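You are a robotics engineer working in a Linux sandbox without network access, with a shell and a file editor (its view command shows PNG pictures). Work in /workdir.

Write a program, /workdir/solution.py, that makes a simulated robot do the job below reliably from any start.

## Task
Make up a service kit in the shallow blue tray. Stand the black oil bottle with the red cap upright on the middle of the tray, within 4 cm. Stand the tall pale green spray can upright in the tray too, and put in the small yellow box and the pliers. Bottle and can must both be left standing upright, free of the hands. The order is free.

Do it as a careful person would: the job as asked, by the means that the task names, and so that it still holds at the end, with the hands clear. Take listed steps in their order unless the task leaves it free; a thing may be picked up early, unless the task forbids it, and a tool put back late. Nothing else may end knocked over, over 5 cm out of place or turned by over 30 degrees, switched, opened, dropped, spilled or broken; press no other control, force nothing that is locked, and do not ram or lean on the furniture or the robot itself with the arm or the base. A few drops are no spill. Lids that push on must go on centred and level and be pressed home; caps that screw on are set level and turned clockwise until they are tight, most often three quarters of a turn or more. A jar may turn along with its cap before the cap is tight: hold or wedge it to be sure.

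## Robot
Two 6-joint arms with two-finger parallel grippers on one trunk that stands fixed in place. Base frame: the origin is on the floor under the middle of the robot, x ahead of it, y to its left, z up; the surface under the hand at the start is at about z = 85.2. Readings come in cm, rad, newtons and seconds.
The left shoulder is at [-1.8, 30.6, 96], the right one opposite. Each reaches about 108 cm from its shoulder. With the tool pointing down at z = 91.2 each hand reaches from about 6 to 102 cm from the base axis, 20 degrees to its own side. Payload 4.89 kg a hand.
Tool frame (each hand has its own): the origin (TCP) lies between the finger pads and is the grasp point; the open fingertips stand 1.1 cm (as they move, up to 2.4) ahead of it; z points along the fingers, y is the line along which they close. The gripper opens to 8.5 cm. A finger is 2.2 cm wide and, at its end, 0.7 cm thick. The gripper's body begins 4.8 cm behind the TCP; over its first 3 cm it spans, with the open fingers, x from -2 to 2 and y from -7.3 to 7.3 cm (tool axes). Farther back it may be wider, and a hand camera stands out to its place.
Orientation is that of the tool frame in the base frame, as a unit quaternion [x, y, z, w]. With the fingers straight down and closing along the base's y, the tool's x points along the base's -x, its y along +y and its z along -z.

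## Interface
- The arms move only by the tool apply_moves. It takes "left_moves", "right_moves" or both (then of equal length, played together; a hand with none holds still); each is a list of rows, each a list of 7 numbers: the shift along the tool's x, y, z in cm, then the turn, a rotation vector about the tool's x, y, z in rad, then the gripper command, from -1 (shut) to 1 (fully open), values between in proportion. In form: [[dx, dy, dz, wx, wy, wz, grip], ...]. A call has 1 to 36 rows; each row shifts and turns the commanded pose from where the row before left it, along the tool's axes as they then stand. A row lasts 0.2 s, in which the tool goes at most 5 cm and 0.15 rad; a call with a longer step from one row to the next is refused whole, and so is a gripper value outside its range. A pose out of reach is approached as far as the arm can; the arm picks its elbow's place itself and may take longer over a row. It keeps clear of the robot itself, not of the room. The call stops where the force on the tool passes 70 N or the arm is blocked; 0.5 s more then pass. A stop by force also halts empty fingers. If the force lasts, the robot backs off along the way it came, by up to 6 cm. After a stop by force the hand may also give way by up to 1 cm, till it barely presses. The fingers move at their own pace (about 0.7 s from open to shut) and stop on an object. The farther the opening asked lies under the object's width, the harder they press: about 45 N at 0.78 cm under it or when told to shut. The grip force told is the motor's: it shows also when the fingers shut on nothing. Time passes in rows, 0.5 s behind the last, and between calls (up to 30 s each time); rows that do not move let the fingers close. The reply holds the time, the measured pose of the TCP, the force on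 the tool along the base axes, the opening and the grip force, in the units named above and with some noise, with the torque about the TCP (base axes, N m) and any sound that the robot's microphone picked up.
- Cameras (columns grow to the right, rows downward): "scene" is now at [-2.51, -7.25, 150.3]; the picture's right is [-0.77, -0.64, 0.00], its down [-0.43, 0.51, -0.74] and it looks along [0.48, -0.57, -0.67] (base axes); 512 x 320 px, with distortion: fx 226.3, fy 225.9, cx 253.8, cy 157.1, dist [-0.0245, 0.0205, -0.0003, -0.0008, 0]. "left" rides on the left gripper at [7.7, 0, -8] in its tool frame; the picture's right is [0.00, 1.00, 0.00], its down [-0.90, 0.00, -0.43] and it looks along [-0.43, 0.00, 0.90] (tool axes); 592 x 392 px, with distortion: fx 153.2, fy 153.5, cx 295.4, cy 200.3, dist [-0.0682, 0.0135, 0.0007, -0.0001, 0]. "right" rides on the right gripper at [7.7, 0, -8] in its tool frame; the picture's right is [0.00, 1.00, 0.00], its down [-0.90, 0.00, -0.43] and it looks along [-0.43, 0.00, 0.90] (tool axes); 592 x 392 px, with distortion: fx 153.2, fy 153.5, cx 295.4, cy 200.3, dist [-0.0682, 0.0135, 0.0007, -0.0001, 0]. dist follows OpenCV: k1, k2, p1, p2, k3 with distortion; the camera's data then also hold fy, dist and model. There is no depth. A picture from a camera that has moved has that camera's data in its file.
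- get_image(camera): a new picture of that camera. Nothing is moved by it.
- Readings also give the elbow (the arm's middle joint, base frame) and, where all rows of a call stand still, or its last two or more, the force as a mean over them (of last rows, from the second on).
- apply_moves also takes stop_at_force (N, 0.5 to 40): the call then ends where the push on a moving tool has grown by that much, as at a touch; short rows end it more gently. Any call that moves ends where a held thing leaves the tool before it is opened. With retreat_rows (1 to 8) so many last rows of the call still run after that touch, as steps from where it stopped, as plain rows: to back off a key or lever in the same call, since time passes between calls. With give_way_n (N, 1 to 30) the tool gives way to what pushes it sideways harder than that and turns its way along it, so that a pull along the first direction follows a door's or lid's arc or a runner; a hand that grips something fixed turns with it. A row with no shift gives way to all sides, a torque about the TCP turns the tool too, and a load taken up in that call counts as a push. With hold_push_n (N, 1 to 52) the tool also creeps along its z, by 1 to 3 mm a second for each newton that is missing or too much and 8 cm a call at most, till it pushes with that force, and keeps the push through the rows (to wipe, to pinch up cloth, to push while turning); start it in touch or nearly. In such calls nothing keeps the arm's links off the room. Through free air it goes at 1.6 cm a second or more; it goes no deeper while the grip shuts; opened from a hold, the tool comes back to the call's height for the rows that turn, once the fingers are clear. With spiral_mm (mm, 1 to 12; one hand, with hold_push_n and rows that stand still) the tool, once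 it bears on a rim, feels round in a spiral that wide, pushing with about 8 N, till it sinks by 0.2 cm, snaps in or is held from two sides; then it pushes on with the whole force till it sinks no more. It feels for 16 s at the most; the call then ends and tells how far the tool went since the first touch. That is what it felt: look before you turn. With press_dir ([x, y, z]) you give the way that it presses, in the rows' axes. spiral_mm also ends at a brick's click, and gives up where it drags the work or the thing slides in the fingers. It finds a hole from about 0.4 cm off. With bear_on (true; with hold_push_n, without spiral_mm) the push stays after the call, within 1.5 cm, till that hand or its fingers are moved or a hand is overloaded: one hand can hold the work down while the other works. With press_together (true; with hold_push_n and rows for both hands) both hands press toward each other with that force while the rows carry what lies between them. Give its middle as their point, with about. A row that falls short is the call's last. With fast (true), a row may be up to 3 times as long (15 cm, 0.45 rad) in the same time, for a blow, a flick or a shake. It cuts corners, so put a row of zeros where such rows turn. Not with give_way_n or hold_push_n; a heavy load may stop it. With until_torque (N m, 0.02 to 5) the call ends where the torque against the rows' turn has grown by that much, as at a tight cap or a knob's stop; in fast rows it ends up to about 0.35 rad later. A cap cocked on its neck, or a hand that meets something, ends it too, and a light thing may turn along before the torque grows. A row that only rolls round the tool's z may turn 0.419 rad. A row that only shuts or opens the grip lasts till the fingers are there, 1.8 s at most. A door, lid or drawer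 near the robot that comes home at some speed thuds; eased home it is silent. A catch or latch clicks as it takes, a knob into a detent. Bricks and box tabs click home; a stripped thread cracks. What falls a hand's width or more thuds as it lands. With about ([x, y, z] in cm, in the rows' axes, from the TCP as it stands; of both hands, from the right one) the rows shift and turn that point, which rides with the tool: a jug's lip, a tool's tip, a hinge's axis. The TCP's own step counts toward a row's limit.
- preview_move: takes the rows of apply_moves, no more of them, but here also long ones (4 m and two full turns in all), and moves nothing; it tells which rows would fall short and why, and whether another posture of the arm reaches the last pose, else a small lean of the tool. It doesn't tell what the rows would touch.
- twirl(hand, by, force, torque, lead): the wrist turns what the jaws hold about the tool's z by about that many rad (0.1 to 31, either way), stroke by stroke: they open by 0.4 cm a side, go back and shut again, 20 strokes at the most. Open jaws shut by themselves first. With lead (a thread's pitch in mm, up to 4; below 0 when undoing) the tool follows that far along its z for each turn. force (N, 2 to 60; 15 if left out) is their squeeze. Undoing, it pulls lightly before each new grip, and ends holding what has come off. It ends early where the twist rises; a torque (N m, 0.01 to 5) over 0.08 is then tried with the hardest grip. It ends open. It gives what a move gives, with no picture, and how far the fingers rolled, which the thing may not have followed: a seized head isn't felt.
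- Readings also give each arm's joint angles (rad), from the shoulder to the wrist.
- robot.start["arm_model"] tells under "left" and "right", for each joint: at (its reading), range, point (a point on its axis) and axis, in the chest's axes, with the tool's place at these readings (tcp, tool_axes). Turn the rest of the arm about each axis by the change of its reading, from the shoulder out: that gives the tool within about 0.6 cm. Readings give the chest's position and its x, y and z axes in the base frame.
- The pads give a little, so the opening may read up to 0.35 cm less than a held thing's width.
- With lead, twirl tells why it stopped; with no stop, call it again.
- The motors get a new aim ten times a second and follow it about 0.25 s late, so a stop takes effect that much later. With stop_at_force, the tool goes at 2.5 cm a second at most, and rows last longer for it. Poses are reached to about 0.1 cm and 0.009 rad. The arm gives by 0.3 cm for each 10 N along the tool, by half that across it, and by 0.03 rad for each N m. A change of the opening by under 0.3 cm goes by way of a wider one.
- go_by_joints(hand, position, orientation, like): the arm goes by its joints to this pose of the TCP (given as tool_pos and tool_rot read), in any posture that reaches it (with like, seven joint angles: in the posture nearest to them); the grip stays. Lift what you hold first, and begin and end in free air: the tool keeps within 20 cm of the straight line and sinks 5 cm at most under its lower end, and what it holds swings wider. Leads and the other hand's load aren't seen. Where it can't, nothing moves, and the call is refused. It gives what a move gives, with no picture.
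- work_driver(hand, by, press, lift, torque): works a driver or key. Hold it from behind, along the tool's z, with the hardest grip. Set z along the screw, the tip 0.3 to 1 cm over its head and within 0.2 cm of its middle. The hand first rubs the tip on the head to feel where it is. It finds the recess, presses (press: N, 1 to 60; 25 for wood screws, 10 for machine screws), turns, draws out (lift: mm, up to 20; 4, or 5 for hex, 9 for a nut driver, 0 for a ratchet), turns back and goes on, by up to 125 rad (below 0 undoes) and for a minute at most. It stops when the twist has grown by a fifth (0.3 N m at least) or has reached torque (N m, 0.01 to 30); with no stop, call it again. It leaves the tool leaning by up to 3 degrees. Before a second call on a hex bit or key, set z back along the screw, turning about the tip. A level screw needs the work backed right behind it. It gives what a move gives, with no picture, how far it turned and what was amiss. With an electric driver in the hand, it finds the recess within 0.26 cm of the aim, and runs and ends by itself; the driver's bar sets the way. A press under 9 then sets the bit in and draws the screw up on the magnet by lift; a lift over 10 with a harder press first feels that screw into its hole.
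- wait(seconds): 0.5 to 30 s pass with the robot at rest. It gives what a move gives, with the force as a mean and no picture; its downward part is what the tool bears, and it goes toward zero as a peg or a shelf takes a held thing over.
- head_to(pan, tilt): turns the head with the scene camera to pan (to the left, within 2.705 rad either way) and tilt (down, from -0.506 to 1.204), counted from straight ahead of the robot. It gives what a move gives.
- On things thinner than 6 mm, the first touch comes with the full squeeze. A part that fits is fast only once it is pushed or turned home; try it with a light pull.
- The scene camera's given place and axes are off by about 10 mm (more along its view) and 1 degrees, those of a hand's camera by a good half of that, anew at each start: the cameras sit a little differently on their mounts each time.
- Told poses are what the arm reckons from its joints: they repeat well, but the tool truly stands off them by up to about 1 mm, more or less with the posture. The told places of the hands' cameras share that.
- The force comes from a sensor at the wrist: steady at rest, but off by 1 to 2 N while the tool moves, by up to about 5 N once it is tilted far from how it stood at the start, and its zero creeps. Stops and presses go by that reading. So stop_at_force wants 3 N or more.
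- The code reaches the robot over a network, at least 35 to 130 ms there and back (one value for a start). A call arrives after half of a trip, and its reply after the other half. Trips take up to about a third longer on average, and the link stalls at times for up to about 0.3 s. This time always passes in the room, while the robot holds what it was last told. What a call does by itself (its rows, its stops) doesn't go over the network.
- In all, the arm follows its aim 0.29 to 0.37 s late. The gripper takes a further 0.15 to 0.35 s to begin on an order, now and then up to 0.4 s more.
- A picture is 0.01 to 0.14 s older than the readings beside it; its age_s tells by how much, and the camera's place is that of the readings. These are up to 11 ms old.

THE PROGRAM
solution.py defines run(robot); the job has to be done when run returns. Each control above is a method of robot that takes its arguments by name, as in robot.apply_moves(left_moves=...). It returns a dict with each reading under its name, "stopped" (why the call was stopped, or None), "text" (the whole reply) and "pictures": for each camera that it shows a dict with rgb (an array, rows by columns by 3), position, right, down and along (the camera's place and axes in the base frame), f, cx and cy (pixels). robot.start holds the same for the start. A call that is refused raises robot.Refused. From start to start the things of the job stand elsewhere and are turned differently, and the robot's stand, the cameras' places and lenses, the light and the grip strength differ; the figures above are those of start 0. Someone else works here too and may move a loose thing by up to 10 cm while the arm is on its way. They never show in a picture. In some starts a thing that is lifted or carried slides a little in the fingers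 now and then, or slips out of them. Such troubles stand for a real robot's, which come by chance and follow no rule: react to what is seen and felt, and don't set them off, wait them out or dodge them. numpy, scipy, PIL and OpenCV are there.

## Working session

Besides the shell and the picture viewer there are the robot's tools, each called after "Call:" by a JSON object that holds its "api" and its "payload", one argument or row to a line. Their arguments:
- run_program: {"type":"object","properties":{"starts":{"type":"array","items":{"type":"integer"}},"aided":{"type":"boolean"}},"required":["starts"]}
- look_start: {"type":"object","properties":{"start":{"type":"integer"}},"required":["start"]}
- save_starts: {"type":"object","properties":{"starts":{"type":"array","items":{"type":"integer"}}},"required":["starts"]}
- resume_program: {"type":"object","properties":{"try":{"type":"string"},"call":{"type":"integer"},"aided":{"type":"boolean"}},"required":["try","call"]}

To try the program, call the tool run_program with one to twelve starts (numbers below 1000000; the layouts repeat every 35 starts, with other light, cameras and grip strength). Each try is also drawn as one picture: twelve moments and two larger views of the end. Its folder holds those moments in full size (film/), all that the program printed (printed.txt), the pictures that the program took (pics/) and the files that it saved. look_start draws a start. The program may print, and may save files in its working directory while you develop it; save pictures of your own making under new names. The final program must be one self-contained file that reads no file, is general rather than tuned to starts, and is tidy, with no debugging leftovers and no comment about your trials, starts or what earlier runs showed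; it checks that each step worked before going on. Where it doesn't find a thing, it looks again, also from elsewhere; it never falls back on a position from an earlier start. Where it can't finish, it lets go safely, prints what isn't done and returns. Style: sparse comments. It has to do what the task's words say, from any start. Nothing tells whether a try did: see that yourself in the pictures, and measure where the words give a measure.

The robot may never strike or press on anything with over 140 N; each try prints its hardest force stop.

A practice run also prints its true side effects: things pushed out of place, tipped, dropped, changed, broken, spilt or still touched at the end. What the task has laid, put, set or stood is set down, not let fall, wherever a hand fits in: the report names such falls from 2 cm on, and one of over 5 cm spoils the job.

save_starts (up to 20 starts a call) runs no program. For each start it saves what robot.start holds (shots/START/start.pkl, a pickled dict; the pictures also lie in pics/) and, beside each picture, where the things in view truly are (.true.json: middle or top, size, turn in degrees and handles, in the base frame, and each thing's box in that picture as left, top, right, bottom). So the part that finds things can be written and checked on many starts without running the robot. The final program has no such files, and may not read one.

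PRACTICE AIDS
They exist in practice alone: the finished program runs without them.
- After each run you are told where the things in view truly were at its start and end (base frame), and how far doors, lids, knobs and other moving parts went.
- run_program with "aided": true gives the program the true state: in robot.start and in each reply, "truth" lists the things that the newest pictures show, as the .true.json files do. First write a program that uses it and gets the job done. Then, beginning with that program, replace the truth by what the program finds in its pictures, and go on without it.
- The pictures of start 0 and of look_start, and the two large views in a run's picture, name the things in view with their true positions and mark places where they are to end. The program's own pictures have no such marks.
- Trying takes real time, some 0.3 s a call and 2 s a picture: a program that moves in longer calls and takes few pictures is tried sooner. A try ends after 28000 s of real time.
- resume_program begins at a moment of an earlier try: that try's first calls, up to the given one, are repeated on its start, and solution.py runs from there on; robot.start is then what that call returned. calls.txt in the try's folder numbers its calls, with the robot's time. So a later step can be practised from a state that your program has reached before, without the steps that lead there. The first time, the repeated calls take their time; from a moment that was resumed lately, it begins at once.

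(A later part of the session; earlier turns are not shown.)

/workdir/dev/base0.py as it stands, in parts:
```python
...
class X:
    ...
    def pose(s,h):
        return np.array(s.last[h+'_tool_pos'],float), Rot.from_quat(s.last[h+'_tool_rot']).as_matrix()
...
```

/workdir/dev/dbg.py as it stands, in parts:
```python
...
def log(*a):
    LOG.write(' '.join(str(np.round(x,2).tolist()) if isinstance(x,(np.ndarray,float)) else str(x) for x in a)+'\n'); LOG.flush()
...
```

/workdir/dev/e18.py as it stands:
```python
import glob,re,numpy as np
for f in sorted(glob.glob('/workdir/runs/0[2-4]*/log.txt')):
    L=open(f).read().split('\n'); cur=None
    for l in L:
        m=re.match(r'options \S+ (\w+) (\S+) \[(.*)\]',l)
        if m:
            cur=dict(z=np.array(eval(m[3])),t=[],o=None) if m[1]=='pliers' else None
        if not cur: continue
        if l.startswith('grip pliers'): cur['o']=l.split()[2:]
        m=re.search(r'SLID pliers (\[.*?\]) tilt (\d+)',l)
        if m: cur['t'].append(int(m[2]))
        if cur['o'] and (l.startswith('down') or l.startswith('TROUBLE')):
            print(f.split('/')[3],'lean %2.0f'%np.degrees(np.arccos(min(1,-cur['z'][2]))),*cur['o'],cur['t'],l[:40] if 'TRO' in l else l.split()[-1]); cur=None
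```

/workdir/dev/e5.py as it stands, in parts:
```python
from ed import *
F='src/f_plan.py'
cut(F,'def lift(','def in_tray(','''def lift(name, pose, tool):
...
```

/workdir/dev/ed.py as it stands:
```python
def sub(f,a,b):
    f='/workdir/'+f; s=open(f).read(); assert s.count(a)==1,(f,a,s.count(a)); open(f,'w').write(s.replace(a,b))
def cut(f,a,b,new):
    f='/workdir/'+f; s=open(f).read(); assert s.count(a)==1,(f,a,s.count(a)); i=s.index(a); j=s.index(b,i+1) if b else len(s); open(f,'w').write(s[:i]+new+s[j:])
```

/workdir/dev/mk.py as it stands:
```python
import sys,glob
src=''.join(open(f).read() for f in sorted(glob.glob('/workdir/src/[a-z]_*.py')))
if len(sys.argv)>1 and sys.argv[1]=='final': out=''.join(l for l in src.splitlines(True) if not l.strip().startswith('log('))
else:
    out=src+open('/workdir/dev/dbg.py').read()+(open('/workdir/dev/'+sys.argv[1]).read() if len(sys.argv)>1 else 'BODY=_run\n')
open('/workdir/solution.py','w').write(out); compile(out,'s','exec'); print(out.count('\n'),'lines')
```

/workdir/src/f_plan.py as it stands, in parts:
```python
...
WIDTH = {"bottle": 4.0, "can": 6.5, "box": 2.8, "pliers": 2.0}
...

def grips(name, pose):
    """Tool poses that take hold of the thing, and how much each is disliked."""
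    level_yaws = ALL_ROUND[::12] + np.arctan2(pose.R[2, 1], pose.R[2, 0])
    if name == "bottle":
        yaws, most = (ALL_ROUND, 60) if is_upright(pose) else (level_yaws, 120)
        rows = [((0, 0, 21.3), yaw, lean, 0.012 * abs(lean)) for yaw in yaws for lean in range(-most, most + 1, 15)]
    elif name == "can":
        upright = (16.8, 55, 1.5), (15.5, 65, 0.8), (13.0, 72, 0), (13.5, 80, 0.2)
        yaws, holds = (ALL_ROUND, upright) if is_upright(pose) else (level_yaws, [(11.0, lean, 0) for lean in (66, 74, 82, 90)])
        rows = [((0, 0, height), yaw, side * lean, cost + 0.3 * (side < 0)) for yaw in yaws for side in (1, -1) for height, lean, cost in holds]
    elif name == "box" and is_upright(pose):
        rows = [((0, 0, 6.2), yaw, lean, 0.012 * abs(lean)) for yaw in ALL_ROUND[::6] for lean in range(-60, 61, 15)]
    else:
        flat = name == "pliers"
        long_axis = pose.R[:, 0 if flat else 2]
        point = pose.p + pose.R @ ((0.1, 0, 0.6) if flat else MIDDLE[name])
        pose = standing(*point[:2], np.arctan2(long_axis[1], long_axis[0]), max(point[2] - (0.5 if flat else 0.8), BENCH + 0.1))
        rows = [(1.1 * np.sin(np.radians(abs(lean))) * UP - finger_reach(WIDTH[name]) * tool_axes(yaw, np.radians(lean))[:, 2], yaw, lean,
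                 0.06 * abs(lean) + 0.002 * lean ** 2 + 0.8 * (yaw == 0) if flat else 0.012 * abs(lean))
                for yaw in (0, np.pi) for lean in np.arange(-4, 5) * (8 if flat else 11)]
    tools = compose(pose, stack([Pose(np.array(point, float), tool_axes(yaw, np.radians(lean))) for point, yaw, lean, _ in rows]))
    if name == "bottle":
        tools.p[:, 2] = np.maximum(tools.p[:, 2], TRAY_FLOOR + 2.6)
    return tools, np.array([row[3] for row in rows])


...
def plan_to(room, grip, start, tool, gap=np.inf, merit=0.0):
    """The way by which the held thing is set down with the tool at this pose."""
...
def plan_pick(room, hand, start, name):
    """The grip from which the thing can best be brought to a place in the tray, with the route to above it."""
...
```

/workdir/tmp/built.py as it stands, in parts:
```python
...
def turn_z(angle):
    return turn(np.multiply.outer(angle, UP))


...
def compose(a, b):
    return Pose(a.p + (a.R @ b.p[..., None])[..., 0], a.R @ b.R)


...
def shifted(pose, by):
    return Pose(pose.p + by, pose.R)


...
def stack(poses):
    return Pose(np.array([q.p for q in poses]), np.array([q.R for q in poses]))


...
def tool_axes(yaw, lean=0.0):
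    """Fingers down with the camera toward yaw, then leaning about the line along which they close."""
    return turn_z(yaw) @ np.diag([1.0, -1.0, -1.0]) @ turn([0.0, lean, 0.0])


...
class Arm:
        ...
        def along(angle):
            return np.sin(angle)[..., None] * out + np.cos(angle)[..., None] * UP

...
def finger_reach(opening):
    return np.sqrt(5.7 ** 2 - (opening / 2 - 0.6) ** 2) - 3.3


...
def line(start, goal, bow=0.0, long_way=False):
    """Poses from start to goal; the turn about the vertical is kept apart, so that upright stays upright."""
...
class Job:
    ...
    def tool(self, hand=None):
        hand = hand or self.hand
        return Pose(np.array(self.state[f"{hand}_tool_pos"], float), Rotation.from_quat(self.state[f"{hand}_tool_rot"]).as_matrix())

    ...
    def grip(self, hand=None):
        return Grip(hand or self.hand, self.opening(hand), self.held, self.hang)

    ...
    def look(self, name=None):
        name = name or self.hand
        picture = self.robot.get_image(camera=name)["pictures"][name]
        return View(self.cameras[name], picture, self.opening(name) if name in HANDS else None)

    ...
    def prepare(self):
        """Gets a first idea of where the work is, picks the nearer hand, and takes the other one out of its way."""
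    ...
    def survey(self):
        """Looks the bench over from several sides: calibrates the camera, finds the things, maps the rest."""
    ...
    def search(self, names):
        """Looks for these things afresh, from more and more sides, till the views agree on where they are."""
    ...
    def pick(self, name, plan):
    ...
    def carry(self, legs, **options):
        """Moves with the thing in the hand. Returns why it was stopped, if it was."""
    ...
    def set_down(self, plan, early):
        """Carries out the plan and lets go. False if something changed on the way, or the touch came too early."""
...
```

```bash
cd /workdir && python - <<'E'
import sys; sys.path.insert(0,'dev')
from ed import *
cut('src/f_plan.py',"        rows = [(1.1 * np.sin(","    tools = compose(pose, stack(",'''        rows = [(low_grip_point(name, tool_axes(yaw, np.radians(lean))[:, 2]), yaw, lean,
                 0.06 * abs(lean) + 0.002 * lean ** 2 + 0.8 * (yaw == 0) if flat else 0.012 * abs(lean))
                for yaw in (0, np.pi) for lean in np.arange(-4, 5) * (8 if flat else 11)]
''')
sub('src/f_plan.py','''def grips(name, pose):''','''def low_grip_point(name, along):
    """Where the TCP stands when the lowest corner of the pads is at the origin, or nearly."""
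    return 1.1 * np.hypot(*along[:2]) * UP + 1.5 * along * [1, 1, 0] - finger_reach(WIDTH[name]) * along


def grips(name, pose):''')
E
cat > dev/x_lean.py <<'E'
_grips=grips
def BODY(robot):
    global grips
    job=Job(robot); job.prepare(); job.survey(); h=job.hand
    for n,lean in enumerate((32,32,24,32)):
        def grips(name,pose):
            t,c=_grips(name,pose); k=np.abs(np.degrees(np.arccos(-t.R[:,2,2]))-lean)<2
            d=t.R[:,:,2]@pose.R[:,0]; return nth(t,k),(c*0+2*(d*(-1)**n<0))[k]
        try:
            if job.doubted: job.search(job.doubted)
            plan=plan_pick(job.room,h,job.tool(),'pliers')
            if not plan: log('TROUBLE no plan',lean); continue
            log('options',0,'pliers',plan.gap,plan.tool.R[:,2]); log('LEAN',lean,plan.tool.R[:,2]@job.room.things['pliers'].R[:,0])
            job.pick('pliers',plan); t0=job.tool(); home=shifted(t0,-UP)
            job.carry([line(t0,shifted(t0,13*UP))],speed=2.5); job.look()
            for k in range(3):
                t1=Pose(t0.p+[-3,0,18],turn_z(.3)@t0.R); job.carry([line(job.tool(),t1),line(t1,shifted(t0,13*UP))],speed=2.5,spin=.1); job.look()
            for a in range(3):
                if job.set_down(plan_to(job.room,job.grip(),job.tool(),home),0.8 if a<2 else 2.8): break
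            job.doubted.add('pliers')
        except Trouble as t: log('TROUBLE',t)
E
python dev/mk.py x_lean.py
```

```text
1847 lines
```

Call:
{"api": "run_program", "payload": {
  "starts": [53,49,63,56],
  "aided": true
}}

```text
start 53: the program ran to its end; ended at 89 s after 62 calls; force stops 0; side effects: pliers is still touched; pliers handle is still touched; picture: runs/048_start53/film.png
truly, at the start (base frame, cm): motor oil bottle middle [42.6, -21.3, 96.3], turned 177.0 degrees; blue tray top [34.0, -48.3, 85.6], turned 92.0 degrees; parts cleaner can middle [53.6, -69.3, 95.7], turned -4.0 degrees; yellow spark plug box middle [33.5, -18.7, 89.4], turned -95.0 degrees; blue parts tray middle [34.0, -48.3, 87.1], turned 92.0 degrees; blue pliers middle [66.6, -63.0, 85.7], turned 179.0 degrees; spray button middle [53.6, -69.3, 107.6], slid to -0.0 (shut 0.0, open 0.3); lid middle [42.6, -21.3, 106.7], turned 177.0 degrees; oily rag middle [59.1, -46.2, 89.5], turned 130.0 degrees; pliers handle middle [65.0, -64.7, 85.7], turned to -0.0 degrees (shut 0.0, open 32.0); sliding vice jaw middle [63.0, -19.3, 96.0], slid to 0.8 (shut 0.0, open 8.0); vice handle middle [61.6, -10.0, 86.3], turned to 576.0 degrees (shut 0.0, open 5760.0)
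truly, at the end (base frame, cm): motor oil bottle middle [42.6, -21.3, 96.3], turned 177.0 degrees; blue tray top [34.0, -48.3, 85.6], turned 92.0 degrees; parts cleaner can middle [53.6, -69.3, 95.7], turned -4.0 degrees; yellow spark plug box middle [33.5, -18.7, 89.4], turned -95.0 degrees; blue parts tray middle [34.0, -48.3, 87.1], turned 92.0 degrees; blue pliers middle [63.1, -63.2, 103.7], turned -166.0 degrees; pliers handle middle [62.0, -65.3, 103.7], turned to -0.0 degrees (shut 0.0, open 32.0); spray button middle [53.6, -69.3, 107.6], slid to -0.0 (shut 0.0, open 0.3); oily rag middle [59.1, -46.2, 89.5], turned 130.0 degrees; flywheel cover middle [98.7, -67.6, 89.0], turned 128.0 degrees
truly, parts that move: spray button slides from 0 (shut) to 3 (open) mm: -0 at the start, -0 to -0 on the way, -0 at the end; pliers handle turns from 0 (shut) to 32 (open) degrees: -0 at the start, -0 to -0 on the way, -0 at the end; sliding vice jaw slides from 0 (shut) to 80 (open) mm: 8 at the start, 8 to 8 on the way, 8 at the end; vice handle turns from 0 (shut) to 5760 (open) degrees: 576 at the start, 576 to 576 on the way, 576 at the end
Traceback (most recent call last):
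  File "solution.py", line 1818, in run
    try: BODY(spy)
         ~~~~^^^^^
  File "solution.py", line 1845, in BODY
    if job.set_down(plan_to(job.room,job.grip(),job.tool(),home),0.8 if a<2 else 2.8): break
       ~~~~~~~~~~~~^^^^^^^^^^^^^^^^^^^^^^^^^^^^^^^^^^^^^^^^^^^^^^^^^^^^^^^^^^^^^^^^^^
  File "solution.py", line 1666, in set_down
    name, down = self.held[0], descent(self.grip(), plan.tool)
                                                    ^^^^^^^^^
AttributeError: 'NoneType' object has no attribute 'tool'

start 49: the program ran to its end; ended at 256 s after 184 calls; force stops 0; side effects: none; picture: runs/048_start49/film.png
truly, at the start (base frame, cm): motor oil bottle middle [50.0, -36.0, 96.3], turned 90.0 degrees; blue tray top [34.0, -58.3, 85.6], turned 92.0 degrees; parts cleaner can middle [60.3, -73.2, 95.7], turned -69.0 degrees; yellow spark plug box middle [25.3, -29.4, 89.4], turned 41.0 degrees; blue parts tray middle [34.0, -58.3, 87.1], turned 92.0 degrees; blue pliers middle [74.4, -63.5, 85.7], turned 5.0 degrees; lid middle [50.0, -36.0, 106.7], turned 90.0 degrees; sliding vice jaw middle [63.0, -29.3, 96.0], slid to 0.8 (shut 0.0, open 8.0); vice handle middle [61.6, -20.0, 86.3], turned to 576.0 degrees (shut 0.0, open 5760.0); oily rag middle [59.1, -56.2, 89.5], turned 130.0 degrees
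truly, at the end (base frame, cm): motor oil bottle middle [50.0, -36.0, 96.3], turned 90.0 degrees; blue tray top [34.0, -58.3, 85.6], turned 92.0 degrees; parts cleaner can middle [60.3, -73.2, 95.7], turned -69.0 degrees; yellow spark plug box middle [25.3, -29.4, 89.4], turned 41.0 degrees; blue parts tray middle [34.0, -58.3, 87.1], turned 92.0 degrees; blue pliers middle [74.7, -63.5, 85.7], turned 4.0 degrees; pliers handle middle [76.1, -61.7, 85.7], turned to -0.0 degrees (shut 0.0, open 32.0); oily rag middle [59.1, -56.2, 89.5], turned 130.0 degrees; sliding vice jaw middle [63.0, -29.3, 96.0], slid to 0.8 (shut 0.0, open 8.0); torn carton flap middle [89.8, -34.9, 90.9], turned 90.0 degrees; lid middle [50.0, -36.0, 106.7], turned 90.0 degrees; flywheel cover middle [98.7, -77.6, 89.0], turned 128.0 degrees; vice handle middle [61.6, -20.0, 86.3], turned to 576.0 degrees (shut 0.0, open 5760.0)
truly, parts that move: sliding vice jaw slides from 0 (shut) to 80 (open) mm: 8 at the start, 8 to 8 on the way, 8 at the end; vice handle turns from 0 (shut) to 5760 (open) degrees: 576 at the start, 576 to 576 on the way, 576 at the end; spray button slides from 0 (shut) to 3 (open) mm: -0 at the start, -0 to -0 on the way, -0 at the end; pliers handle turns from 0 (shut) to 32 (open) degrees: -0 at the start, -0 to -0 on the way, -0 at the end

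start 63: the program ran to its end; ended at 52 s after 38 calls; force stops 0; side effects: none; picture: runs/048_start63/film.png
truly, at the start (base frame, cm): motor oil bottle middle [44.7, -37.3, 96.3], turned 53.0 degrees; blue tray top [33.1, -70.3, 85.6], turned 79.0 degrees; parts cleaner can middle [69.6, -82.5, 95.7], turned 26.0 degrees; yellow spark plug box middle [22.0, -33.2, 89.4], turned 54.0 degrees; blue parts tray middle [33.1, -70.3, 87.1], turned 79.0 degrees; blue pliers middle [74.0, -63.6, 85.7], turned -8.0 degrees; lid middle [44.7, -37.3, 106.7], turned 53.0 degrees; sliding vice jaw middle [63.0, -29.3, 96.0], slid to 0.8 (shut 0.0, open 8.0); vice handle middle [61.6, -20.0, 86.3], turned to 576.0 degrees (shut 0.0, open 5760.0)
truly, at the end (base frame, cm): motor oil bottle middle [44.7, -37.3, 96.3], turned 53.0 degrees; blue tray top [33.1, -70.3, 85.6], turned 79.0 degrees; parts cleaner can middle [69.6, -82.5, 95.7], turned 26.0 degrees; yellow spark plug box middle [22.0, -33.2, 89.4], turned 54.0 degrees; blue parts tray middle [33.1, -70.3, 87.1], turned 79.0 degrees; blue pliers middle [74.0, -63.6, 85.7], turned -8.0 degrees; lid middle [44.7, -37.3, 106.7], turned 53.0 degrees; sliding vice jaw middle [63.0, -29.3, 96.0], slid to 0.8 (shut 0.0, open 8.0); spray button middle [69.6, -82.5, 107.6], slid to -0.0 (shut 0.0, open 0.3); oily rag middle [59.1, -56.2, 89.5], turned 130.0 degrees
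truly, parts that move: sliding vice jaw slides from 0 (shut) to 80 (open) mm: 8 at the start, 8 to 8 on the way, 8 at the end; vice handle turns from 0 (shut) to 5760 (open) degrees: 576 at the start, 576 to 576 on the way, 576 at the end; spray button slides from 0 (shut) to 3 (open) mm: -0 at the start, -0 to -0 on the way, -0 at the end; pliers handle turns from 0 (shut) to 32 (open) degrees: -0 at the start, -0 to -0 on the way, -0 at the end

start 56: the program ran to its end; ended at 54 s after 38 calls; force stops 0; side effects: none; picture: runs/048_start56/film.png
truly, at the start (base frame, cm): motor oil bottle middle [47.7, -25.7, 96.3], turned 6.0 degrees; blue tray top [34.0, -53.3, 85.6], turned 92.0 degrees; parts cleaner can middle [74.4, -52.8, 95.7], turned -151.0 degrees; yellow spark plug box middle [22.2, -28.4, 89.4], turned 162.0 degrees; blue parts tray middle [34.0, -53.3, 87.1], turned 92.0 degrees; blue pliers middle [70.7, -71.3, 85.7], turned -25.0 degrees; lid middle [47.7, -25.7, 106.7], turned 6.0 degrees; sliding vice jaw middle [63.0, -24.3, 96.0], slid to 0.8 (shut 0.0, open 8.0); vice handle middle [61.6, -15.0, 86.3], turned to 576.0 degrees (shut 0.0, open 5760.0); oily rag middle [59.1, -51.2, 89.5], turned 130.0 degrees
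truly, at the end (base frame, cm): motor oil bottle middle [47.7, -25.7, 96.3], turned 6.0 degrees; blue tray top [34.0, -53.3, 85.6], turned 92.0 degrees; parts cleaner can middle [74.4, -52.8, 95.7], turned -151.0 degrees; yellow spark plug box middle [22.2, -28.4, 89.4], turned 162.0 degrees; blue parts tray middle [34.0, -53.3, 87.1], turned 92.0 degrees; blue pliers middle [70.7, -71.3, 85.7], turned -25.0 degrees; lid middle [47.7, -25.7, 106.7], turned 6.0 degrees; spray button middle [74.4, -52.8, 107.6], slid to -0.0 (shut 0.0, open 0.3); sliding vice jaw middle [63.0, -24.3, 96.0], slid to 0.8 (shut 0.0, open 8.0); oily rag middle [59.1, -51.2, 89.5], turned 130.0 degrees
truly, parts that move: sliding vice jaw slides from 0 (shut) to 80 (open) mm: 8 at the start, 8 to 8 on the way, 8 at the end; vice handle turns from 0 (shut) to 5760 (open) degrees: 576 at the start, 576 to 576 on the way, 576 at the end; spray button slides from 0 (shut) to 3 (open) mm: -0 at the start, -0 to -0 on the way, -0 at the end
```

```bash
cd /workdir && python dev/e18.py | grep ^048; grep -h "^LEAN\|^TROUBLE\|Error" runs/048_*/log.txt | tr '\n' ' '
```

```text
048_start49 lean 32 1.88 43.9 [] 0.06]
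048_start49 lean 32 1.88 43.9 [] 0.11]
048_start49 lean 24 1.88 44.1 [] 0.04]
048_start49 lean 32 1.88 43.5 [] 0.06]
LEAN 32 -0.53 LEAN 32 -0.53 LEAN 24 -0.41 LEAN 32 -0.53 LEAN 32 0.53 AttributeError: 'NoneType' object has no attribute 'tool' TROUBLE no plan 32 TROUBLE no plan 32 TROUBLE no plan 24 TROUBLE no plan 32 TROUBLE no plan 32 TROUBLE no plan 32 TROUBLE no plan 24 TROUBLE no plan 32 
```

```bash
cd /workdir && awk '/^LEAN/{f=1} f' runs/048_start53/log.txt | cut -c1-220 | sed -n 8,30p
```

```text
#47 pic 17 right 
refit pliers 1.71 [-0.07, -0.24, 0.0] 0.02
#48 t=74.2 apply r 1  p [64.76, -63.33, 93.79] o 4.83 F [-0.2, -1.5, 1.4] q1 -0.47  
#49 t=76.5 apply r 6 {'stop_at_force': 6} p [65.95, -64.71, 90.87] o 4.83 F [0.0, -1.3, 0.6] q1 -0.48  
#50 pic 18 right 
refit pliers 1.38 [0.15, -0.29, 0.0] -0.01
#51 t=79.1 apply r 6 {'stop_at_force': 6} p [66.91, -66.31, 87.95] o 4.83 F [-0.2, -1.5, 1.5] q1 -0.5  
#52 pic 19 right 
refit pliers 0.65 [0.07, 0.12, 0.0] 0.02
#53 t=81.3 apply r 3  p [66.92, -66.29, 87.95] o 1.94 F [0.13, -0.99, 1.77] q1 -0.5  
grip pliers 1.94 35.2
#54 t=83.0 apply r 5 {'stop_at_force': 25} p [66.96, -66.33, 88.86] o 1.86 F [-0.7, -1.1, -1.4] q1 -0.5  
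#55 t=85.3 apply r 8  p [66.9, -66.31, 101.92] o 1.86 F [-0.8, -1.0, -1.4] q1 -0.5  
#56 pic 20 right 
#57 t=87.2 apply r 12  p [64.46, -66.25, 106.07] o 1.86 F [0.1, -2.1, -1.6] q1 -0.59  
#58 pic 21 right 
#59 t=88.2 apply r 7  p [64.44, -66.09, 106.3] o 1.86 F [-0.3, -1.9, -1.2] q1 -0.58  
#60 pic 22 right 
#61 t=89.3 apply r 7  p [64.39, -66.07, 106.39] o 1.86 F [0.1, -2.3, -0.7] q1 -0.58  
#62 pic 23 right 
Traceback (most recent call last):
  File "solution.py", line 1818, in run
    try: BODY(spy)
```

```bash
cd /workdir && cat src/a_head.py src/c_camera.py src/d_map.py
```

```text
"""Make up a service kit: oil bottle, spray can, yellow box and pliers go into the blue tray.

Lengths are in cm, angles in rad, in the robot's base frame. A thing's own frame has its origin
in the middle of its foot and z up.
"""
import copy
import itertools
import re
from collections import namedtuple
from functools import cached_property

import cv2
import numpy as np
from scipy import ndimage, optimize
from scipy.spatial.distance import cdist
from scipy.spatial.transform import Rotation

BENCH = 85.2
TRAY_FLOOR = BENCH + 0.4
FULL_OPEN = 8.5
MOST_ROWS = 36
UP = np.array([0.0, 0.0, 1.0])
HANDS = ("left", "right")

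Pose = namedtuple("Pose", "p R")


def unit(v):
    v = np.asarray(v, float)
    return v / (np.linalg.norm(v, axis=-1, keepdims=True) + 1e-12)


def turn(vector):
    vector = np.asarray(vector, float)
    return Rotation.from_rotvec(vector.reshape(-1, 3)).as_matrix().reshape(vector.shape[:-1] + (3, 3))


def turn_z(angle):
    return turn(np.multiply.outer(angle, UP))


def turn_between(R0, R1):
    return Rotation.from_matrix(R1 @ R0.T).as_rotvec()


def upright_turn(axis):
    return unit(np.cross(axis, UP)) * np.arccos(np.clip(axis[2], -1, 1))


def heading(R):
    return np.arctan2(R[1, 0] - R[0, 1], R[0, 0] + R[1, 1])


def wrap(angle, period=2 * np.pi):
    return (angle + period / 2) % period - period / 2


def apply(pose, points):
    return pose.p[..., None, :] + points @ np.swapaxes(pose.R, -1, -2)


def compose(a, b):
    return Pose(a.p + (a.R @ b.p[..., None])[..., 0], a.R @ b.R)


def invert(pose):
    R = np.swapaxes(pose.R, -1, -2)
    return Pose(-(R @ pose.p[..., None])[..., 0], R)


def shifted(pose, by):
    return Pose(pose.p + by, pose.R)


def nth(poses, index):
    return Pose(poses.p[index], poses.R[index])


def stack(poses):
    return Pose(np.array([q.p for q in poses]), np.array([q.R for q in poses]))


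def join(paths):
    return Pose(np.concatenate([q.p for q in paths]), np.concatenate([q.R for q in paths]))


def standing(x, y, yaw=0.0, z=BENCH):
    return Pose(np.array([x, y, z], float), turn_z(yaw))


def tool_axes(yaw, lean=0.0):
    """Fingers down with the camera toward yaw, then leaning about the line along which they close."""
    return turn_z(yaw) @ np.diag([1.0, -1.0, -1.0]) @ turn([0.0, lean, 0.0])


def lean_of(R):
    return np.arccos(np.clip(R[..., 2, 2], -1, 1))


# ---------------------------------------------------------------- cameras

class Camera:
    """A camera's told place on its hand, and the correction found for it."""

    def __init__(self, picture, tool=None):
        self.fix = np.zeros(6)
        self.calibrated, self.gains = False, []
        self.mount = None if tool is None else compose(invert(tool), told_pose(picture))
        self.matrix = np.array([[picture["f"], 0, picture["cx"]], [0, picture["fy"], picture["cy"]], [0, 0, 1.0]])
        self.dist = np.array(picture["dist"], float)
        rows, columns = picture["rgb"].shape[:2]
        self.rays = self.unproject(np.dstack(np.meshgrid(np.arange(columns), np.arange(rows))))

    def unproject(self, pixels):
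        pixels = np.asarray(pixels, float)
        flat = cv2.undistortPointsIter(pixels.reshape(-1, 1, 2), self.matrix, self.dist, None, None, (3, 40, 1e-7))
        return np.concatenate([flat.reshape(pixels.shape), np.ones(pixels.shape[:-1] + (1,))], -1)

    def project(self, local):
        depth = np.maximum(local[..., 2], 0.05 * np.linalg.norm(local, axis=-1) + 1e-6)
        x, y = local[..., 0] / depth, local[..., 1] / depth
        k1, k2, p1, p2, k3 = self.dist
        r2 = x * x + y * y
        k = 1 + r2 * (k1 + r2 * (k2 + r2 * k3))
        u, v = x * k + 2 * p1 * x * y + p2 * (r2 + 2 * x * x), y * k + p1 * (r2 + 2 * y * y) + 2 * p2 * x * y
        return np.clip(np.stack([u, v], -1) * np.diag(self.matrix)[:2] + self.matrix[:2, 2], -9999, 9999)

    def correction(self, fix=None):
        fix = self.fix if fix is None else fix
        return Pose(fix[:3], turn(fix[3:]))


def told_pose(picture):
    R = np.array([picture["right"], picture["down"], picture["along"]], float).T
    return Pose(np.array(picture["position"], float), Rotation.from_matrix(R).as_matrix())


def white_gains(image):
    """The gains that take out the colour cast that the dark greys show."""
    top, low = image.max(2), image.min(2)
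    dark = (top < 60) & (top < 1.4 * low + 4)
    grey = np.median(image[dark], 0) + 2 if dark.sum() > 500 else np.ones(3)
    return np.float32(np.clip(grey.mean() / grey, 0.85, 1.18))


def glaring_yellow(rgb):
    """Overexposed yellow. A patch that has gone all white counts if its fringe is yellow."""
    level = rgb[..., :2].min(2).astype(int)
    clipped, tinted = level > 243, level - rgb[..., 2] > 14
    labels, count = ndimage.label(clipped & ~tinted)
    around = ndimage.grey_dilation(labels, 5) * (labels == 0)
    votes = np.bincount(around.ravel(), tinted.ravel() - 0.6, count + 1)
    return np.where(labels > 0, votes[labels] > 0, clipped)


def colour_masks(r, g, b):
    pale_yellow = (g - b > 0.25) & (np.abs(r - g + 0.02) < 0.04) & (g > np.log(190))
    return {
        "blue": (b - r > 0.27) & (g - r > 0.25 * (b - r)) & (g - r < 0.62 * (b - r)) & (b - r < 1.0) & (b > np.log(80)),
        "red": (r - g > 0.3) & (np.abs(g - b) < 0.3 * (r - g)) & (r > np.log(np.where(r - g > 0.65, 50, 90))),
        "yellow": (g - b > 0.4) & (np.abs(r - g) < 0.22 * (g - b)) & (g > np.log(55)) | pale_yellow,
        "green": (g - r > 0.04) & (g - b > 0.05) & (g - r < 0.35) & (g > np.log(85)),
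        "purple": (r - g > 0.13) & (b - g > 0.15) & (np.abs(r - b) < 0.3) & (b > np.log(45)),
    }


class View:
    def __init__(self, camera, picture, opening=None):
        self.camera, self.opening = camera, opening
        self.rgb = np.ascontiguousarray(picture["rgb"])
        self.told = told_pose(picture)
        if not camera.calibrated:
            camera.gains.append(white_gains(self.smoothed()))
        self.update()

    def smoothed(self):
        return cv2.GaussianBlur(self.rgb.astype(np.float32), (0, 0), 0.7)

    @cached_property
    def logs(self):
        return np.log(self.smoothed() * np.median(self.camera.gains, 0) + 10)

    @cached_property
    def masks(self):
        masks = colour_masks(*np.moveaxis(self.logs, 2, 0))
        masks["yellow"] |= glaring_yellow(self.rgb)
        return masks

    @cached_property
    def patches(self):
        return {colour: cv2.connectedComponentsWithStats(np.uint8(mask & self.free), ltype=cv2.CV_16U)[1:]
                for colour, mask in self.masks.items()}

    def update(self):
        self.pose = compose(self.told, self.camera.correction())
        self.free = np.ones(self.rgb.shape[:2], bool)
        if self.camera.mount is not None:
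            self.tool = compose(self.told, invert(self.camera.mount))
            balls = hand_balls(self.opening, self.camera.mount.p)[:-2]
            self.free = ~self.covered(apply(self.tool, balls[:, :3]), balls[:, 3] + (0.2 if self.camera.calibrated else 0.8))
        self.inner = cv2.erode(self.free.view(np.uint8), np.ones((5, 5)), borderValue=0) > 0
        vars(self).pop("patches", None)

    def local(self, points):
        return (points - self.pose.p) @ self.pose.R

    def project(self, points):
        return self.camera.project(self.local(points))

    def on_level(self, pixels, z):
        rays = self.camera.unproject(pixels) @ self.pose.R.T
        return self.pose.p + rays * ((z - self.pose.p[2]) / np.minimum(rays[..., 2], -1e-3))[..., None]

    def covered(self, points, radii):
        """The pixels that show any of these balls."""
        rays, mask = unit(self.camera.rays[::2, ::2]), False
        for middle, radius in zip(self.local(points), radii):
            far = np.linalg.norm(middle)
            if far > radius:
                mask = mask | (rays @ middle > np.sqrt(far ** 2 - radius ** 2))
        return cv2.resize(np.uint8(mask), self.rgb.shape[1::-1], interpolation=cv2.INTER_NEAREST) > 0

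    def sample(self, image, points):
        """The image's values at these points, and whether they are in sight."""
        at = np.atleast_3d(self.project(points).reshape(points.shape[0], -1, 2)).astype(np.float32)
        values = cv2.remap(image, at, None, cv2.INTER_LINEAR, borderMode=cv2.BORDER_REPLICATE)
        seen = cv2.remap(self.free.view(np.uint8), at, None, cv2.INTER_NEAREST) > 0
        return values.reshape(points.shape[:-1] + image.shape[2:]), seen.reshape(points.shape[:-1])

    def silhouette(self, points):
        """The pixels within the convex outline of these points."""
        mask = np.zeros(self.rgb.shape[:2], np.uint8)
        local = self.local(points)
        local = local[local[:, 2] > 0.15 * np.linalg.norm(local, axis=1)]
        if len(local) > 2:
            hull = cv2.convexHull(np.float32(local[:, :2] / local[:, 2:]))[:, 0]
            edge = np.linspace(hull, np.roll(hull, -1, 0), 8, axis=1).reshape(-1, 2)
            cv2.fillPoly(mask, [np.int32(self.camera.project(np.c_[edge, np.ones(len(edge))]) * 8)], 1, shift=3)
        return mask > 0


def level_grid(middle, half, step, z):
    a = np.arange(-half, half, step)
    return np.stack(np.meshgrid(middle[0] + a, middle[1] + a, [z], indexing="ij"), -1)[:, :, 0]


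def log_grey(view):
    return np.log(cv2.GaussianBlur(view.rgb.astype(np.float32).mean(2), (0, 0), 0.6) + 12)


def matched_pixels(views, middle, step=0.25):
    """Corners matched between each pair of views, after laying the views onto the bench."""
    grid = level_grid(middle, 50, step, BENCH + 0.5)
    flat = []
    for view in views:
        image, seen = view.sample(log_grey(view), grid)
        image = np.uint8(np.clip(128 + 150 * (image - cv2.GaussianBlur(image, (0, 0), 6)), 0, 255))
        steep = unit(view.pose.p - grid)[..., 2] > 0.5
        flat.append((image, cv2.erode(np.uint8(seen & steep), np.ones((21, 21)))))
    flow = dict(winSize=(21, 21), maxLevel=2, criteria=(3, 30, 0.01))
    for i, j in itertools.combinations(range(len(views)), 2):
        (a, free_a), (b, free_b) = flat[i], flat[j]
        corners = cv2.goodFeaturesToTrack(a, 150, 0.01, 9, mask=free_a & free_b, blockSize=9)
        if corners is None:
            continue
        there, found, _ = cv2.calcOpticalFlowPyrLK(a, b, corners, None, **flow)
        back, _, _ = cv2.calcOpticalFlowPyrLK(b, a, there, None, **flow)
        good = (found[:, 0] > 0) & (np.linalg.norm(back - corners, axis=2)[:, 0] < 0.4)
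        for k in np.flatnonzero(good):
            patches = [cv2.getRectSubPix(image, (17, 17), tuple(map(float, at[k, 0]))) for image, at in ((a, corners), (b, there))]
            good[k] = cv2.matchTemplate(*patches, cv2.TM_CCOEFF_NORMED)[0, 0] > 0.8
        if good.sum() > 3:
            yield i, j, *(views[n].local(grid[0, 0] + np.c_[at[good, 0, ::-1] * step, np.zeros(good.sum())])
                          for n, at in ((i, corners), (j, there)))


def calibrate(camera, views, middle):
    """Finds how the camera truly sits on the hand, from views with the hand turned in different ways."""
    for _ in range(3):
        pairs = list(matched_pixels(views, middle))
        if sum(len(pair[2]) for pair in pairs) < 50:
            return

        def on_bench(fix):
            """For each match: how far apart its two rays meet the bench, and how that would change with its height."""
            poses = [compose(view.told, camera.correction(fix)) for view in views]
            apart, slant = [], []
            for i, j, a, b in pairs:
                a, b = a @ poses[i].R.T, b @ poses[j].R.T
                a, b = a / a[:, 2:], b / b[:, 2:]
                apart.append(poses[i].p - poses[j].p + a * (BENCH + 0.1 - poses[i].p[2]) - b * (BENCH + 0.1 - poses[j].p[2]))
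                slant.append(a - b)
            return np.concatenate(apart), np.concatenate(slant)

        slant = on_bench(camera.fix)[1]
        along = unit(slant) / np.hypot(0.12, 0.25 * np.linalg.norm(slant, axis=1, keepdims=True))
        across = np.cross(UP, unit(slant)) / 0.12

        def misses(fix):
            apart = on_bench(fix)[0]
            return np.r_[fix / np.repeat([0.6, 0.01], 3), (apart * along).sum(1), (apart * across).sum(1)]

        for scale in (4.0, 1.0):
            camera.fix = optimize.least_squares(misses, camera.fix, loss="cauchy", f_scale=scale, x_scale="jac").x
        camera.calibrated = True
        for view in views:
            view.update()


# ---------------------------------------------------------------- everything else on the bench

BASELINE = 6.0


def stereo_ranges(main, other, rays, focal=150.0, search=80):
    """The range along each of the main view's rays; NaN where the two views don't match."""
    x = unit(other.pose.p - main.pose.p)
    y = unit(np.cross(main.pose.R[:, 2], x))
    R = np.c_[x, y, np.cross(x, y)]
    local = rays @ R
    at = local[..., :2] / local[..., 2:] * focal
    low, high = np.maximum(at.min((0, 1)), -340) - [search, 0], np.minimum(at.max((0, 1)), 340)
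    u, v = np.meshgrid(np.arange(low[0], high[0]), np.arange(low[1], high[1]))
    plane = np.dstack([u, v, np.full(u.shape, focal)]) @ R.T
    (a, seen_a), (b, seen_b) = (view.sample(np.uint8(np.clip((view.logs - 2.9) * 95, 0, 255)), view.pose.p + plane)
                                for view in (main, other))
    matcher = cv2.StereoSGBM_create(0, search, 5, P1=600, P2=2400, disp12MaxDiff=1, preFilterCap=31, uniquenessRatio=10,
                                    speckleWindowSize=60, speckleRange=1, mode=cv2.STEREO_SGBM_MODE_HH4)
    shift = matcher.compute(a, b).astype(np.float32) / 16
    columns = np.clip(np.arange(shift.shape[1]) - np.rint(shift).astype(int), 0, shift.shape[1] - 1)
    shift[~seen_a | ~np.take_along_axis(seen_b, columns, 1) | (shift < 2)] = np.nan
    shift = cv2.remap(shift, np.float32(at - low), None, cv2.INTER_NEAREST, borderValue=np.nan)
    return focal * np.linalg.norm(other.pose.p - main.pose.p) / shift / local[..., 2]


class Clutter:
    """A height map, in 1 cm cells, of what is neither the robot nor a thing of the job."""

    def __init__(self, middle, half=65, top=42):
        self.origin = np.array([middle[0] - half, middle[1] - half, BENCH - 3])
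        self.cells = np.float32(self.origin) + np.moveaxis(np.indices((2 * half, 2 * half, top), np.float32), 0, -1)
        self.solid, self.empty = np.zeros((2,) + self.cells.shape[:3], np.float32)

    def add(self, station, is_known):
        """Takes in a station's views: cells vote solid just behind the surface seen, and empty before it."""
        main = station[-1]
        rays = unit(main.camera.rays) @ main.pose.R.T
        one, other = (stereo_ranges(main, view, rays) for view in station[:-1])
        ranges = np.where(np.abs(1 / one - 1 / other) < 0.007 / BASELINE, (one + other) / 2, np.nan)
        valid = np.isfinite(ranges)
        known = np.zeros(ranges.shape, np.float32)
        known[valid] = is_known(main.pose.p + rays[valid] * ranges[valid, None])
        images = np.float32(np.dstack([ranges, known]))
        for cells, solid, empty in zip(self.cells, self.solid, self.empty):
            ranges, known = np.moveaxis(cv2.remap(images, np.float32(main.project(cells)), None, cv2.INTER_NEAREST,
                                                  borderValue=(np.nan, np.nan)), 2, 0)
            far = np.linalg.norm(cells - main.pose.p, axis=-1)
            weight = np.minimum(45 / far, 1.2) ** 2
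            solid += weight * ((far > ranges - 0.5) & (far < ranges + 2.5) & (known == 0))
            empty += weight * (far < ranges - 0.7)

    def settle(self, things_distance):
        solid = (self.solid > 0.9) & (self.solid > self.empty)
        self.bench = self.cells[:, :, 0, :2][ndimage.binary_opening(solid[:, :, 1:5].any(2), np.ones((5, 5)))]
        solid[solid] = things_distance(self.cells[solid]) > 1.5
        solid[:, :, :6] = False
        labels = ndimage.label(solid)[0]
        solid &= np.bincount(labels.ravel())[labels] > 40
        steps = np.arange(solid.shape[2])
        self.heights = ndimage.grey_closing(ndimage.median_filter((solid * steps).max(2), 3), 3)
        under = (steps <= self.heights[..., None]) & (self.heights > 0)[..., None]
        under[0, 0, 0] = True
        self.field = np.float32(ndimage.distance_transform_edt(~under) - ndimage.distance_transform_edt(under) + under - 0.5)

    def distance(self, points):
        at = points - self.origin
        within = np.clip(at, 0, np.array(self.field.shape) - 1)
        return ndimage.map_coordinates(self.field, np.moveaxis(within, -1, 0), order=1) + np.linalg.norm(at - within, axis=-1)
```

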